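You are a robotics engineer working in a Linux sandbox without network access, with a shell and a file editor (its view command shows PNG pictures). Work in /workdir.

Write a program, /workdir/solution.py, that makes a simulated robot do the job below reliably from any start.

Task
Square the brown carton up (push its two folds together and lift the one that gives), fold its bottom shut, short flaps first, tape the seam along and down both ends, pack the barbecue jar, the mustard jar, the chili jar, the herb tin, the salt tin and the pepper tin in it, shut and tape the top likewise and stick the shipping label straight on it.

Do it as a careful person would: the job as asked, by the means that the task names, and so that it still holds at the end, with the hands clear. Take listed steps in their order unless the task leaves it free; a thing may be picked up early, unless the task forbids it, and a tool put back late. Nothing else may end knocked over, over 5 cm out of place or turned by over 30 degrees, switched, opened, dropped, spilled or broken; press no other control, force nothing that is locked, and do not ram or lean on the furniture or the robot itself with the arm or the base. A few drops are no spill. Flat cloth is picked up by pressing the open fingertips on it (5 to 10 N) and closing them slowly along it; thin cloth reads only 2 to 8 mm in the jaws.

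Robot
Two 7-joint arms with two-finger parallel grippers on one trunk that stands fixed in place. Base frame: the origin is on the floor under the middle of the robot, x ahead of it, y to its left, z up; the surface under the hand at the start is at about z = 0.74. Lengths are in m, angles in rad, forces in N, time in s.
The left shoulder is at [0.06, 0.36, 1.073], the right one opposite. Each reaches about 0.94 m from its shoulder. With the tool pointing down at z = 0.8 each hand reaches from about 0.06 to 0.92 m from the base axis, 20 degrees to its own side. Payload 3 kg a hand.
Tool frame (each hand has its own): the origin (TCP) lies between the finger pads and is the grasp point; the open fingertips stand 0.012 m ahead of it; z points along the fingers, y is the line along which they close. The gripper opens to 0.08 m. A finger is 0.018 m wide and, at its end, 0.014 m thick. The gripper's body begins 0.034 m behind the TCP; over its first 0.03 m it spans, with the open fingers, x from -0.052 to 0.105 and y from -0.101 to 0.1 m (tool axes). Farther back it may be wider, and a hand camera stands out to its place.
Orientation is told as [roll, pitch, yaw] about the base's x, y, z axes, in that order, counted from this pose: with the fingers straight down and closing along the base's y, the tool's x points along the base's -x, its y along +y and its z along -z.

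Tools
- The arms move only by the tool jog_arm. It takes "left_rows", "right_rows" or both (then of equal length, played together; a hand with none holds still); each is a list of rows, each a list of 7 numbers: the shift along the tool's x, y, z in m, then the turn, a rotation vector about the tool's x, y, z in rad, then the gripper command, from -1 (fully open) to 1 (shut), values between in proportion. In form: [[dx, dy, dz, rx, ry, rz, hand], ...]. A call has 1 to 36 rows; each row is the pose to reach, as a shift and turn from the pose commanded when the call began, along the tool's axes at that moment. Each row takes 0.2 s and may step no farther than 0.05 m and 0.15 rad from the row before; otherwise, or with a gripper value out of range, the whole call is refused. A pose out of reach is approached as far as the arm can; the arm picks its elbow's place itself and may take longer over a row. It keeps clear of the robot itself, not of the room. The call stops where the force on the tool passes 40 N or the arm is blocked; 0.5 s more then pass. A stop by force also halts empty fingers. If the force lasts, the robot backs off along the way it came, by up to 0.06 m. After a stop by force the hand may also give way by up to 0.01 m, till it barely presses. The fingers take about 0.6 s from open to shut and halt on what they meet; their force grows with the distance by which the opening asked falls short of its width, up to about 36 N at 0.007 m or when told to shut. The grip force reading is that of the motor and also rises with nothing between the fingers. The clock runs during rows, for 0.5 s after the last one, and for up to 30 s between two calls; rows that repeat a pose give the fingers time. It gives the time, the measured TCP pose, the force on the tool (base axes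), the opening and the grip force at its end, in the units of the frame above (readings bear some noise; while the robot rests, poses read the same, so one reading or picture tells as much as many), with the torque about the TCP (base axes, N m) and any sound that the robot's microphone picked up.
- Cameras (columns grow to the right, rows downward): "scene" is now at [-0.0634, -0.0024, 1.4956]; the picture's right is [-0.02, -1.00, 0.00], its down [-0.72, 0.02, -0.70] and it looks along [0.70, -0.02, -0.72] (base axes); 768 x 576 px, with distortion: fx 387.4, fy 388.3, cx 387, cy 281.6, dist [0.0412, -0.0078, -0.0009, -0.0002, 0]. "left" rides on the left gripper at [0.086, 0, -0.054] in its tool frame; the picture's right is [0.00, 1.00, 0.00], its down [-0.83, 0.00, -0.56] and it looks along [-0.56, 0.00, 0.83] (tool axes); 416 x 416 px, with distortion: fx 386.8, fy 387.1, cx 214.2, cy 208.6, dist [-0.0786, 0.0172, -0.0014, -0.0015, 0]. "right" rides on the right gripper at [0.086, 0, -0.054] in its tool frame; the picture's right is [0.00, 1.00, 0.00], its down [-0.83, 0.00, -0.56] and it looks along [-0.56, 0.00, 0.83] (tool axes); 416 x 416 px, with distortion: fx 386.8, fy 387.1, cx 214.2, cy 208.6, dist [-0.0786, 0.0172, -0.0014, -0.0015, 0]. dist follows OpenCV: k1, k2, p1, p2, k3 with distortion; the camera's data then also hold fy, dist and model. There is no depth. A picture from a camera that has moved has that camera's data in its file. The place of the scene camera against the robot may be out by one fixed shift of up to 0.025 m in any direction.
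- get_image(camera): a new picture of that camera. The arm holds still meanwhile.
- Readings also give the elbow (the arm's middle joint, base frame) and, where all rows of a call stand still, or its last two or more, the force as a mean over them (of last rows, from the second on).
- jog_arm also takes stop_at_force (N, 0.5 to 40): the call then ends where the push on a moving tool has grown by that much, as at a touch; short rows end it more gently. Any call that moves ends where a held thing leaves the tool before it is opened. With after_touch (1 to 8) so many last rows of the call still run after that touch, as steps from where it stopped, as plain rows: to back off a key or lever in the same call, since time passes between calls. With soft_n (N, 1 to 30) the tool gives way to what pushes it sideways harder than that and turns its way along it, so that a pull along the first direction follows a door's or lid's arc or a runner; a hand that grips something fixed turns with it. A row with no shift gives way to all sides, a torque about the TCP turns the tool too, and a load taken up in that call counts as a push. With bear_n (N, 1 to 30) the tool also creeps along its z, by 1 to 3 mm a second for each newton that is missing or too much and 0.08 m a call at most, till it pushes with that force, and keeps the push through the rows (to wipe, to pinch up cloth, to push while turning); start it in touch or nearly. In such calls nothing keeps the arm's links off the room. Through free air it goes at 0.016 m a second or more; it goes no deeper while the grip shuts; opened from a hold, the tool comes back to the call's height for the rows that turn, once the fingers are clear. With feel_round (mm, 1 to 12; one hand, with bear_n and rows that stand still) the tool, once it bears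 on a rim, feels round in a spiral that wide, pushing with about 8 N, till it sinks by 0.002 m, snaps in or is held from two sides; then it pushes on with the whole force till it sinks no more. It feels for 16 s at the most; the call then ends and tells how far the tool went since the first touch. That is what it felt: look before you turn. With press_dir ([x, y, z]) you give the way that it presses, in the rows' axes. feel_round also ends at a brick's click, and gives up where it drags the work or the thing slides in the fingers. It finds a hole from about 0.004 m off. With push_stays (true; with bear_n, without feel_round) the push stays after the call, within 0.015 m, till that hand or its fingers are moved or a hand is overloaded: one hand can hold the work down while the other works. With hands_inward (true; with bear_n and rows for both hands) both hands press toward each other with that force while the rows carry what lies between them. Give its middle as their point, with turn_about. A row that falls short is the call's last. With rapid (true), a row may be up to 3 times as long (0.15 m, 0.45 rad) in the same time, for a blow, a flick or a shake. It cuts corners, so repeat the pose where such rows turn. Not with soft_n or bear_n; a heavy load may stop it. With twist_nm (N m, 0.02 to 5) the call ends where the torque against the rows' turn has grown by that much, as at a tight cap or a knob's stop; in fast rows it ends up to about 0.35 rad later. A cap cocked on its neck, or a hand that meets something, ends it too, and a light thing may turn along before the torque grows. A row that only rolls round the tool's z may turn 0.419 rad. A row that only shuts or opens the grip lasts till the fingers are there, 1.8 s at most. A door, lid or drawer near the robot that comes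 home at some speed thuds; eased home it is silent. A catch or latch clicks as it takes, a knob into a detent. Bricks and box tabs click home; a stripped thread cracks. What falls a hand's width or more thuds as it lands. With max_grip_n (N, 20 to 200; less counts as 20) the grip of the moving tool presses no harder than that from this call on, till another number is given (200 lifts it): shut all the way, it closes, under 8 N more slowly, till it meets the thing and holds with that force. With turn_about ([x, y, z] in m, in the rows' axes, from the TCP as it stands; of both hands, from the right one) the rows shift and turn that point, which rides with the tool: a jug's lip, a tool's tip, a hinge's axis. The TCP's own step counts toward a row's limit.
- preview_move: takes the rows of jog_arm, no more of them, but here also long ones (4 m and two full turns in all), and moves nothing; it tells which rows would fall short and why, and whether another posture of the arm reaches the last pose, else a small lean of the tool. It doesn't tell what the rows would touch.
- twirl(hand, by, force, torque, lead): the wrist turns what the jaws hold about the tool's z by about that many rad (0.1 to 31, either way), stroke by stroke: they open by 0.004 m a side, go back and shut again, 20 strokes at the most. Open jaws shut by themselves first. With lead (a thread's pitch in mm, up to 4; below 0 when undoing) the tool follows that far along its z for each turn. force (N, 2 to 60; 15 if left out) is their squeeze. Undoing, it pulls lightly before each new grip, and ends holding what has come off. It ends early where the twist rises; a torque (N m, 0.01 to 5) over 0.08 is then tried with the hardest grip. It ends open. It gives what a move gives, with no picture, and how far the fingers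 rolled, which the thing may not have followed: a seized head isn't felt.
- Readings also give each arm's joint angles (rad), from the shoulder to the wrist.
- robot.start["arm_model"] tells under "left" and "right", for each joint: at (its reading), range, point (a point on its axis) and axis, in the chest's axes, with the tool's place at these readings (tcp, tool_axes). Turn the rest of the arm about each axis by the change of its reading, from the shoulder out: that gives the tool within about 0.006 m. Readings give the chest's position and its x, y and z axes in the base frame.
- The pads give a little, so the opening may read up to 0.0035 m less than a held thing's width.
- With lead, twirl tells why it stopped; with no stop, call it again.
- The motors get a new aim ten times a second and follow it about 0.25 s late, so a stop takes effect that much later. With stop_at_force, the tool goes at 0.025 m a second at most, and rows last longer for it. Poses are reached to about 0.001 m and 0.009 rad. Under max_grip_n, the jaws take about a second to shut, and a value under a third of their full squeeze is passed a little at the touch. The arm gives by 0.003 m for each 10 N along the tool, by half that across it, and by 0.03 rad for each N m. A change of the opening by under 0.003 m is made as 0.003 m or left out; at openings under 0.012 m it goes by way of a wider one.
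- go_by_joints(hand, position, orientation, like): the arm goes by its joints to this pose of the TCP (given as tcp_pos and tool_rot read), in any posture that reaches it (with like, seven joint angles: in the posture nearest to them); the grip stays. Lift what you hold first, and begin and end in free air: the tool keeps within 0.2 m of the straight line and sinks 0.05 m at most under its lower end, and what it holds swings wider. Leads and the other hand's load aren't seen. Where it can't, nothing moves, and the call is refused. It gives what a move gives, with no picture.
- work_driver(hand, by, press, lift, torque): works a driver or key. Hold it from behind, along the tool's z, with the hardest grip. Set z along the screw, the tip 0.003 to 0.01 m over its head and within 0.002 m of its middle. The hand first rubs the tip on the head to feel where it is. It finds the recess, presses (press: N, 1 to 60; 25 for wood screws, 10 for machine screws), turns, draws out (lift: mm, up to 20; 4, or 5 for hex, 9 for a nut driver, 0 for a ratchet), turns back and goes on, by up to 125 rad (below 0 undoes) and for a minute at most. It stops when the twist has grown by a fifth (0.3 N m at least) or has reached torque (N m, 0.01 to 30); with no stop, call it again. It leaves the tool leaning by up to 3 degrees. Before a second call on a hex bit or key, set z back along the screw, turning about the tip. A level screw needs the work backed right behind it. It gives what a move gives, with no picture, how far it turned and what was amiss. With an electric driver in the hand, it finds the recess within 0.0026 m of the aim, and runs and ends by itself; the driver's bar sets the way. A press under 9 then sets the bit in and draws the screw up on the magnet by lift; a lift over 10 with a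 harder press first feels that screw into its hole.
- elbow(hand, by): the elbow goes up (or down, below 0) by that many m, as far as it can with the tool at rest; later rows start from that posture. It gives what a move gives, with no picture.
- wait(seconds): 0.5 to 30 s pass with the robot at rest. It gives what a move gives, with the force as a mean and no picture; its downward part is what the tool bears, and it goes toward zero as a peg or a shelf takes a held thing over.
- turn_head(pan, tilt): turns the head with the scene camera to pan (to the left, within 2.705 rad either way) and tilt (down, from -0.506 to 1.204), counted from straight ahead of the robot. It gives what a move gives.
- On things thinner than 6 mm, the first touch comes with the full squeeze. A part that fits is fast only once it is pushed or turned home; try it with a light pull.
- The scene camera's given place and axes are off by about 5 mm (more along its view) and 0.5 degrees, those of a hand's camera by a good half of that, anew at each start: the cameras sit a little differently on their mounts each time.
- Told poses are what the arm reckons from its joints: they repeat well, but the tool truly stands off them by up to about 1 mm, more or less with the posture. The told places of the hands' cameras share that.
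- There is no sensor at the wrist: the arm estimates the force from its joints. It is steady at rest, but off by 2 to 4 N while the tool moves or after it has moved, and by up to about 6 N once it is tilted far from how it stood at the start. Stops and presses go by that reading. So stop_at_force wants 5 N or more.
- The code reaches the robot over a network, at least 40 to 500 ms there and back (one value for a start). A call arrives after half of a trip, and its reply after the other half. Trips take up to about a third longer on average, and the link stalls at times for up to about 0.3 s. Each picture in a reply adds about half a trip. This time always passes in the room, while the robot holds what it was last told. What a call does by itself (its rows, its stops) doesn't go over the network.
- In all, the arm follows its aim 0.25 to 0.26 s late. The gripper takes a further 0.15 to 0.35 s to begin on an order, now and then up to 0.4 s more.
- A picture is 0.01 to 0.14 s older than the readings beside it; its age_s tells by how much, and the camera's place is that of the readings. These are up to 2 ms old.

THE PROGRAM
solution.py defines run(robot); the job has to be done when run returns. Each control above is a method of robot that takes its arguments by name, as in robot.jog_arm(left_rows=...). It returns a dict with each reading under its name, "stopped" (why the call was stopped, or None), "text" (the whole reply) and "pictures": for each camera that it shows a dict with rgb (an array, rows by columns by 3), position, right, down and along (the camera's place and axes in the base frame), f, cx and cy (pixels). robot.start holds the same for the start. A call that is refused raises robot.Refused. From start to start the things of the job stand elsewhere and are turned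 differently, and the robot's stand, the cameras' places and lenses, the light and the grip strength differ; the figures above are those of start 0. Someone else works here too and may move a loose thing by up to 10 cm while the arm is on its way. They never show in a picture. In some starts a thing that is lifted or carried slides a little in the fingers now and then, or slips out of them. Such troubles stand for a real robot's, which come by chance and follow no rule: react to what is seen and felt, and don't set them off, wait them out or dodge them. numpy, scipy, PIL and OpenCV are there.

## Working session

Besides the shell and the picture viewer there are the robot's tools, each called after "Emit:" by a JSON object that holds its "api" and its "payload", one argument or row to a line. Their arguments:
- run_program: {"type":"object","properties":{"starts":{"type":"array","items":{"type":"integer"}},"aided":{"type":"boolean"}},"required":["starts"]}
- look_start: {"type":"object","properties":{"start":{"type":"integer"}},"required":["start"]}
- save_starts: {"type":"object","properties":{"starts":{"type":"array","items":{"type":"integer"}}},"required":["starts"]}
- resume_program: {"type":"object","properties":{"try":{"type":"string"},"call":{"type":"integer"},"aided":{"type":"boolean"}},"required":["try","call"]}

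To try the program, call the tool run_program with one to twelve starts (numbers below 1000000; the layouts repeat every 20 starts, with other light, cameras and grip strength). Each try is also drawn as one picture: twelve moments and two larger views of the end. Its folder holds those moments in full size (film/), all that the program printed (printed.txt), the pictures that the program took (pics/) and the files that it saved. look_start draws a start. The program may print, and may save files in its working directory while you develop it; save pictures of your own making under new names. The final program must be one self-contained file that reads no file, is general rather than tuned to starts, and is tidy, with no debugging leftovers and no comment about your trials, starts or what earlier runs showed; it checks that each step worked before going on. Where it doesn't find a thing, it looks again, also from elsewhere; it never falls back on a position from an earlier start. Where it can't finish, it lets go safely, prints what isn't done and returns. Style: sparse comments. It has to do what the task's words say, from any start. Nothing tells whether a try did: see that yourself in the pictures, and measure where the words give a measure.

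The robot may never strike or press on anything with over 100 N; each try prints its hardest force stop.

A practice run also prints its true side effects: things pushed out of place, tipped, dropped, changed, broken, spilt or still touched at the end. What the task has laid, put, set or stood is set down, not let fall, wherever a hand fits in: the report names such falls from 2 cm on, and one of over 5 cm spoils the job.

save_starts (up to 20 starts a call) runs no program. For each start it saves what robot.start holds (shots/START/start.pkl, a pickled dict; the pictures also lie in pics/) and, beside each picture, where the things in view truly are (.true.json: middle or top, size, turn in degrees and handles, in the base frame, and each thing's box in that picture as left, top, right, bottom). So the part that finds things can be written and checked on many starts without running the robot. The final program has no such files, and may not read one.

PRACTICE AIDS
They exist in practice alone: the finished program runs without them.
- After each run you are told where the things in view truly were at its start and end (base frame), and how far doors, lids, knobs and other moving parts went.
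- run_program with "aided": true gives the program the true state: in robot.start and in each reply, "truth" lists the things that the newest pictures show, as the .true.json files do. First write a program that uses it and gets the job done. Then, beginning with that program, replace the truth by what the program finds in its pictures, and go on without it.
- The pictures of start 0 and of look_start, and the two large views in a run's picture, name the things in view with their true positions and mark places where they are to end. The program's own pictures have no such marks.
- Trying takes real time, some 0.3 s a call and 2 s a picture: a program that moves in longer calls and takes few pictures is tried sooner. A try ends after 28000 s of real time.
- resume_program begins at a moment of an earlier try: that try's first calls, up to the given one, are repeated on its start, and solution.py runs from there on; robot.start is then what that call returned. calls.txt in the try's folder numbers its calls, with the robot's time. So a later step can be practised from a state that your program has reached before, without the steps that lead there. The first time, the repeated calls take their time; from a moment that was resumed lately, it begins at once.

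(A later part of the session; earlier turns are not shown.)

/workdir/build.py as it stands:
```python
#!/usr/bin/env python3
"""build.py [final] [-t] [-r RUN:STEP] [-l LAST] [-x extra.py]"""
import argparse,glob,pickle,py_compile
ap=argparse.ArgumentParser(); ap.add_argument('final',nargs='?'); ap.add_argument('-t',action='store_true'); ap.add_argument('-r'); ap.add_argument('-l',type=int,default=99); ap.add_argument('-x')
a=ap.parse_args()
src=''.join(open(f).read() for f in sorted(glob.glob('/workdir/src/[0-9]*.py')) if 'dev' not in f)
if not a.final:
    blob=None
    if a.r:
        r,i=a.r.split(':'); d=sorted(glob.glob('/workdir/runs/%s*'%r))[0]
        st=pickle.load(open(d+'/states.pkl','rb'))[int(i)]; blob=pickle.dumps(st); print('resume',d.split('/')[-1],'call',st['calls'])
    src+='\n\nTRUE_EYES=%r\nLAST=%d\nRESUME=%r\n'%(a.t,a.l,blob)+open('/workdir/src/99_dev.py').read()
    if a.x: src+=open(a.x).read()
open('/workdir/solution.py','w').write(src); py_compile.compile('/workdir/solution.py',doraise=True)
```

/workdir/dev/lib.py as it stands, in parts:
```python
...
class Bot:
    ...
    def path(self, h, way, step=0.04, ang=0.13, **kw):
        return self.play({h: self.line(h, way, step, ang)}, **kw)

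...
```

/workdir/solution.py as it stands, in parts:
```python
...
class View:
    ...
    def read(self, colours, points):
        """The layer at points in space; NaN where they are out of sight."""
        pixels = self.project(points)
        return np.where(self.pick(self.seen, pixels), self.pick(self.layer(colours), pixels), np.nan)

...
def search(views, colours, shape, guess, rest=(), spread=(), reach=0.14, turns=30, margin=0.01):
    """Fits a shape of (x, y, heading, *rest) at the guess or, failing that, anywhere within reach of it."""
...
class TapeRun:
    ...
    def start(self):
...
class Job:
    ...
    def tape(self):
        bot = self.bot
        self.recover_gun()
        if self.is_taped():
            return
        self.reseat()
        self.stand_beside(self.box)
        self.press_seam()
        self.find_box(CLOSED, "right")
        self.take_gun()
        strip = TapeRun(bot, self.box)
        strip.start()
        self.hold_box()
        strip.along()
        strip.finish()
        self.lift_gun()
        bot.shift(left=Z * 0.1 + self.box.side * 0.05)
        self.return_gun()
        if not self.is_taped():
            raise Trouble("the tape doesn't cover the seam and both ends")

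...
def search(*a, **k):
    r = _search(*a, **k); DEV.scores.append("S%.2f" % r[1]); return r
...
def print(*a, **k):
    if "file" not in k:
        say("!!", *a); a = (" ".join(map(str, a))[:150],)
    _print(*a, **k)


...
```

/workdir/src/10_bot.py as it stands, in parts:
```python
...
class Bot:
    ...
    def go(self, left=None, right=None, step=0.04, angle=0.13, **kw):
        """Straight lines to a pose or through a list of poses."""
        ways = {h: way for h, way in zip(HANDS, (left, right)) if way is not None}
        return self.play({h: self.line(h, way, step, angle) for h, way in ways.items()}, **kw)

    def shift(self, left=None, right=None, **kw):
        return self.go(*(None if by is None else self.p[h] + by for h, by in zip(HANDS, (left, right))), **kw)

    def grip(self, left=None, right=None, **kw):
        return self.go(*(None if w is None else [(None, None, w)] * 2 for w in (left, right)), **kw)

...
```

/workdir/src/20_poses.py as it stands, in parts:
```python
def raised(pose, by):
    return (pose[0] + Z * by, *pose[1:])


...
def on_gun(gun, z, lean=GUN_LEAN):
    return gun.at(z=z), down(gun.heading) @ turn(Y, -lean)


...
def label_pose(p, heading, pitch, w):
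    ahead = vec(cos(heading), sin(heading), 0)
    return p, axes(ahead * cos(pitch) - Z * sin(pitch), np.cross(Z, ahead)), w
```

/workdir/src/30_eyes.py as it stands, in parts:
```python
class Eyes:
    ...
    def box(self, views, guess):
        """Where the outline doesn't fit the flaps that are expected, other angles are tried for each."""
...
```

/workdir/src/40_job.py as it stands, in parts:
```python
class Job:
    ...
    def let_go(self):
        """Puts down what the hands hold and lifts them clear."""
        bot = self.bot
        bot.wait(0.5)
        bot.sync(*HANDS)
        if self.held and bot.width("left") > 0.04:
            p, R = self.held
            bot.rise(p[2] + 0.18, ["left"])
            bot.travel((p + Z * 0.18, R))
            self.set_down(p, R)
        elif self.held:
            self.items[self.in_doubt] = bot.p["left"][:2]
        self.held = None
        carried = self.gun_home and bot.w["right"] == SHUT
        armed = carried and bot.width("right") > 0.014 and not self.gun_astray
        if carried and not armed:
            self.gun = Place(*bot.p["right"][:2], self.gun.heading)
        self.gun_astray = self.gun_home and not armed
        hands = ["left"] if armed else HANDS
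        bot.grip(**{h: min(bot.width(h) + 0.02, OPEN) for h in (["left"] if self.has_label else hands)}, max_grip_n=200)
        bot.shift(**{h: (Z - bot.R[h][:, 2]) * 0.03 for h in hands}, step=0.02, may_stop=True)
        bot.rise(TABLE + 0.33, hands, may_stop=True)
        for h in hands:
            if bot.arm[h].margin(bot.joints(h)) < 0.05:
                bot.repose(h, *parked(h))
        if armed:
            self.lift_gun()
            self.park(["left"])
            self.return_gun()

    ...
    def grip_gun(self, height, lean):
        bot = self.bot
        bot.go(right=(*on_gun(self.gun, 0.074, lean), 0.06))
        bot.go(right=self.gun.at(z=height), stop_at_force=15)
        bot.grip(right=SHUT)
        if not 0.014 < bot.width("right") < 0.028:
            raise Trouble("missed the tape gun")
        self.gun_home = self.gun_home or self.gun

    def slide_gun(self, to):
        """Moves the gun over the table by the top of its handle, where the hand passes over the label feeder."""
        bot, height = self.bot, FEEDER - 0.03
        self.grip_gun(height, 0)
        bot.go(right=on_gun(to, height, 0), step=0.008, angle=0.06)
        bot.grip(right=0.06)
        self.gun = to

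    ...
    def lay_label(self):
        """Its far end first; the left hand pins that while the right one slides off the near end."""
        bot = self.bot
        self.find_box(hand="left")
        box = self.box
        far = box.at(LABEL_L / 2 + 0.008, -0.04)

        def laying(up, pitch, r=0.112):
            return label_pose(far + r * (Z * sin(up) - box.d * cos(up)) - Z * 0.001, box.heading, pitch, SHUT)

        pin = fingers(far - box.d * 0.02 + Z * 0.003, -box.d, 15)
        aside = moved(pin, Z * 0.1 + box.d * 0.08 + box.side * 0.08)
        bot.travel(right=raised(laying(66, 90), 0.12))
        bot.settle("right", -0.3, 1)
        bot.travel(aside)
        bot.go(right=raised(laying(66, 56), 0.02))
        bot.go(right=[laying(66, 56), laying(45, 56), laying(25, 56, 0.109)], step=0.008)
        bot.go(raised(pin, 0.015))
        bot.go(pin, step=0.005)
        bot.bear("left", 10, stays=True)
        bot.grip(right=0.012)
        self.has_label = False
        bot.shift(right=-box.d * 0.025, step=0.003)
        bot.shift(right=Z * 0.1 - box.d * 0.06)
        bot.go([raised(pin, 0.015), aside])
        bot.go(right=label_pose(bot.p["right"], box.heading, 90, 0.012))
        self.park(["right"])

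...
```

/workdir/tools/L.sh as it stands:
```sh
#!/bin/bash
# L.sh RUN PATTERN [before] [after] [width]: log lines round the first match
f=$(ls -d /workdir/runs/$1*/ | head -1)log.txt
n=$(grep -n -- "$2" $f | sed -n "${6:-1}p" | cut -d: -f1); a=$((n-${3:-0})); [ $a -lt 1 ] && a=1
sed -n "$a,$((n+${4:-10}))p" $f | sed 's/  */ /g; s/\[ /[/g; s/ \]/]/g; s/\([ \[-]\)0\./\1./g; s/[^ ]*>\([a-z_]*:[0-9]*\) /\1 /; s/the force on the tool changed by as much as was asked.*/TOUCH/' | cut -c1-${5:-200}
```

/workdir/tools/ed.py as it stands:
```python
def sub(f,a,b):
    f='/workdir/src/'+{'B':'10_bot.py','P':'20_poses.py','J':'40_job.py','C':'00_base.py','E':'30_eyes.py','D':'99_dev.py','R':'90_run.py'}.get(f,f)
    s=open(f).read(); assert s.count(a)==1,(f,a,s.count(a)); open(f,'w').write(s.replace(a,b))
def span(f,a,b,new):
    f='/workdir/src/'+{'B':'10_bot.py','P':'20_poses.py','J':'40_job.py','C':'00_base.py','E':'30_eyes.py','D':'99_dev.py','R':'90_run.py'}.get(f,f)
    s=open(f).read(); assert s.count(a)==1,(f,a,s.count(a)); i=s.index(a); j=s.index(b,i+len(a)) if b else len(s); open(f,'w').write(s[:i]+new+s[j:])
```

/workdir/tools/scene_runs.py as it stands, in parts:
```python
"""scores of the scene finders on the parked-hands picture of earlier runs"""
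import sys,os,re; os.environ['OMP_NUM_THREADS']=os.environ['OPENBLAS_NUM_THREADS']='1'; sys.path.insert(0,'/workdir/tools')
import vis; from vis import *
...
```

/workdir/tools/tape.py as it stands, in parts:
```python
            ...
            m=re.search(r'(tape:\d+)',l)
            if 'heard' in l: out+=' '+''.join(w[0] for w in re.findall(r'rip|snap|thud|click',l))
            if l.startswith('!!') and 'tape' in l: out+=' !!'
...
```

```bash
cd /workdir && cat > /tmp/e.py <<'EOF'
import sys; sys.path.insert(0,'/workdir/tools')
from ed import *
sub('J','''        bot.shift(right=Z * 0.1 - box.d * 0.06)
        bot.go([raised(pin, 0.015), aside])
        bot.go(right=label_pose(bot.p["right"], box.heading, 90, 0.012))
''','''        bot.shift(right=Z * 0.04 - box.d * 0.015)
        bot.go([raised(pin, 0.015), aside])
        bot.go(right=raised(laying(66, 90), 0.12)[:2])
''')
sub('J','(*on_gun(self.gun, 0.074, lean), 0.06)','(*on_gun(self.gun, 0.074, lean), 0.048)')
sub('J','''angle=0.06)
        bot.grip(right=0.06)''','''angle=0.06)
        bot.grip(right=0.048)''')
sub('J','''may_stop=True)
        bot.grip(right=0.06)''','''may_stop=True)
        bot.grip(right=0.048)''')
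EOF
python3 /tmp/e.py; ./build.py -r 100_start117:6
```

```text
resume 100_start117 call 189
```

Emit:
{"api": "resume_program", "payload": {
  "try": "100_start117",
  "call": 189,
  "aided": true
}}

```text
start 117: the program ran to its end; ended at 1169 s after 500 calls; force stops 0; side effects: none; picture: runs/102_start117/film.png
truly, at the start (base frame, m): brown carton middle [0.473, 0.074, 0.742], turned -98.0 degrees; barbecue jar middle [0.317, 0.351, 0.777], turned 178.0 degrees; brown carton inside top [0.429, 0.08, 0.828], turned -98.0 degrees; mustard jar middle [0.712, 0.281, 0.777], turned 137.0 degrees; chili jar middle [0.403, 0.285, 0.777], turned -18.0 degrees; herb tin middle [0.479, 0.374, 0.769], turned 121.0 degrees; salt tin middle [0.589, 0.377, 0.769], turned 112.0 degrees; pepper tin middle [0.516, 0.26, 0.769], turned -6.0 degrees; shipping label middle [0.524, -0.514, 0.815], turned -52.0 degrees; brown carton back top flap middle [0.543, -0.107, 0.752], turned to 0.0 degrees (shut 90.0, open 0.0); brown carton back wall middle [0.45, -0.094, 0.752], turned to 178.0 degrees (shut 90.0, open 0.0); brown carton back bottom flap middle [0.357, -0.082, 0.752], turned to 0.0 degrees (shut 90.0, open 0.0); brown carton front top flap middle [0.566, 0.061, 0.742], turned to 0.0 degrees (shut 90.0, open 0.0); brown carton left top flap middle [0.567, 0.097, 0.749], turned to 0.0 degrees (shut 90.0, open 0.0); brown carton left wall middle [0.478, 0.109, 0.749], turned to 2.0 degrees (shut 90.0, open 0.0); red tape gun middle [0.567, -0.295, 0.769], turned 5.0 degrees
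truly, at the end (base frame, m): brown carton middle [0.475, 0.061, 0.792], turned 32.0 degrees; shipping label middle [0.545, -0.044, 0.845], turned -57.0 degrees; label feeder middle [0.545, -0.498, 0.777], turned -52.0 degrees
truly, parts that move: brown carton back top flap turns from 90 (shut) to 0 (open) degrees: 0 at the start, -109.3 to 90.3 on the way, 90.2 at the end; brown carton back wall turns from 90 (shut) to 0 (open) degrees: 178 at the start, 91.3 to 178 on the way, 91.4 at the end; brown carton back bottom flap turns from 90 (shut) to 0 (open) degrees: 0 at the start, 0 to 90.3 on the way, 90 at the end; brown carton front top flap turns from 90 (shut) to 0 (open) degrees: 0 at the start, -111.5 to 90.3 on the way, 90.2 at the end; brown carton left top flap turns from 90 (shut) to 0 (open) degrees: 0 at the start, -122.2 to 103.2 on the way, 89.9 at the end; brown carton left wall turns from 90 (shut) to 0 (open) degrees: 2 at the start, 2 to 88.6 on the way, 88.6 at the end; brown carton front bottom flap turns from 90 (shut) to 0 (open) degrees: 43.9 at the start, 43.9 to 90.3 on the way, 90 at the end; brown carton right bottom flap turns from 90 (shut) to 0 (open) degrees: 88.3 at the start, 88.3 to 90 on the way, 89.7 at the end
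stick the label on: a move fell short (out of reach)
END take the hands away
```

```bash
cd /workdir && cat > tools/far.sh <<'EOF'
#!/bin/bash
# far.sh RUN: the far-wall phase of each tape pass
for f in /workdir/runs/$1*/log.txt; do echo -n "$(basename $(dirname $f)): "; python3 - $f <<'PY'
import sys,re,numpy as np
src=open(sys.argv[1].replace('log.txt','solution.py')).read().splitlines()
n=1+next(i for i,l in enumerate(src) if l.strip()=='strip.start()')
out=''
for l in open(sys.argv[1]):
    if 'tape:%d '%n in l:
        m=re.search(r'r \[([^]]*)\] F\[([^]]*)\] w([\d.]+)',l); F=np.array(m[2].split(),float)
        out+='%.1f%s '%(float(m[3])*1000-22,''.join(w[0].upper() for w in re.findall('rip|snap',l)))
    elif out and not out.endswith('| '): out+='| '
print(out.replace('0.0 ','. '))
PY
done
EOF
chmod +x tools/far.sh; tools/far.sh 102; tools/L.sh 102 "!! stick" 14 1 250 | cut -c1-250
```

```text
102_start117: . . . . . 0.4 0.8R 0.8 0.8 1.2R 1.0 0.0R . . . . 0.0R | . . . . . 0.0R . 0.2 0.4 0.8R 0.6 0.0R . . . 0.0R | 
 647 1090.9 lay_label:1828 | r [.559 -.035 1.067] F[0 -2 -2] w0.0004 q[.5 .1 .1 1.9 -. 1.1 1.6]
 648 1092.3 lay_label:1828 | r [.558 -.036 1.066] F[2 -2 0] w0.0004 q[.9 .2 -.3 1.9 .1 1.1 1.6]
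 649 1093.4 lay_label:1829 | l [.38 .263 1.045] F[-1 -2 1] w0.0798 q[.2 -.8 -. 2.9 .2 .9 -.9]
 650 1096.5 lay_label:1829 | l [.607 .264 .959] F[0 -1 0] w0.0000 q[.4 .3 -.2 2. .2 1.1 -2.6]
 651 1098.1 lay_label:1829 | l [.608 .265 .959] F[-1 -1 -1] w0.0000 q[-.1 .3 .2 2. .1 1.1 -2.5]
 652 1099.8 lay_label:1829 | l [.609 .089 .959] F[1 0 0] w0.0000 q[.1 .4 .3 1.8 .1 1.1 -2.2]
 653 1101.5 lay_label:1830 | r [.559 -.035 .967] F[0 -2 -1] w0.0004 q[.8 .2 -.1 2.4 .2 -. 1.4]
 654 1105.0 lay_label:1831 | r [.514 -.063 .89] F[0 0 0] w0.0004 q[.5 .3 .2 2.6 .2 -.3 1.4]
 655 1107.2 lay_label:1832 | l [.584 -.021 .875] F[0 0 -1] w0.0000 q[.3 .6 .3 1.7 .1 .9 -2.1]
 656 1109.5 lay_label:1833 | l [.584 -.021 .861] F[1 -1 -1] w0.0000 q[.3 .6 .3 1.7 . .9 -2.1]
 657 1110.9 lay_label:1834 | l [.584 -.021 .859] F[-3 1 11] w0.0000 q[.3 .7 .4 1.7 . .9 -2.]
 658 1112.4 lay_label:1835 | r [.514 -.063 .89] F[1 -2 -1] w0.0124 q[.5 .3 .2 2.6 .2 -.3 1.4]
 659 1114.8 lay_label:1837 | r [.493 -.076 .89] F[0 -2 -1] w0.0124 q[.4 .2 .2 2.7 .2 -.3 1.4]
 660 1115.9 lay_label:1838 | r [.482 -.083 .922] F[1 -2 0] w0.0124 q[.4 .1 .2 2.7 .2 -.3 1.4] >> right hand out of reach, approached as far as the arm can: row 2 (row 2: the arm would meet the other arm; short by .008 m and .0 rad)
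!! stick the label on: a move fell short (out of reach)
 661 1117.1 let_go:1003 | l [.584 -.021 .859] F[-2 1 10] w0.0000 q[.3 .7 .4 1.7 . .9 -2.] | r [.482 -.083 .922] F[1 -2 0] w0.0124 q[.4 .1 .2 2.7 .2 -.3 1.4]
```

```bash
cd /workdir && cat > /tmp/e.py <<'EOF'
import sys; sys.path.insert(0,'/workdir/tools')
from ed import *
sub('J','''        bot.shift(right=Z * 0.04 - box.d * 0.015)''','''        bot.shift(right=Z * 0.03 - box.d * 0.025, may_stop=True)''')
EOF
python3 /tmp/e.py; ./build.py
```

```text
(no output)
```

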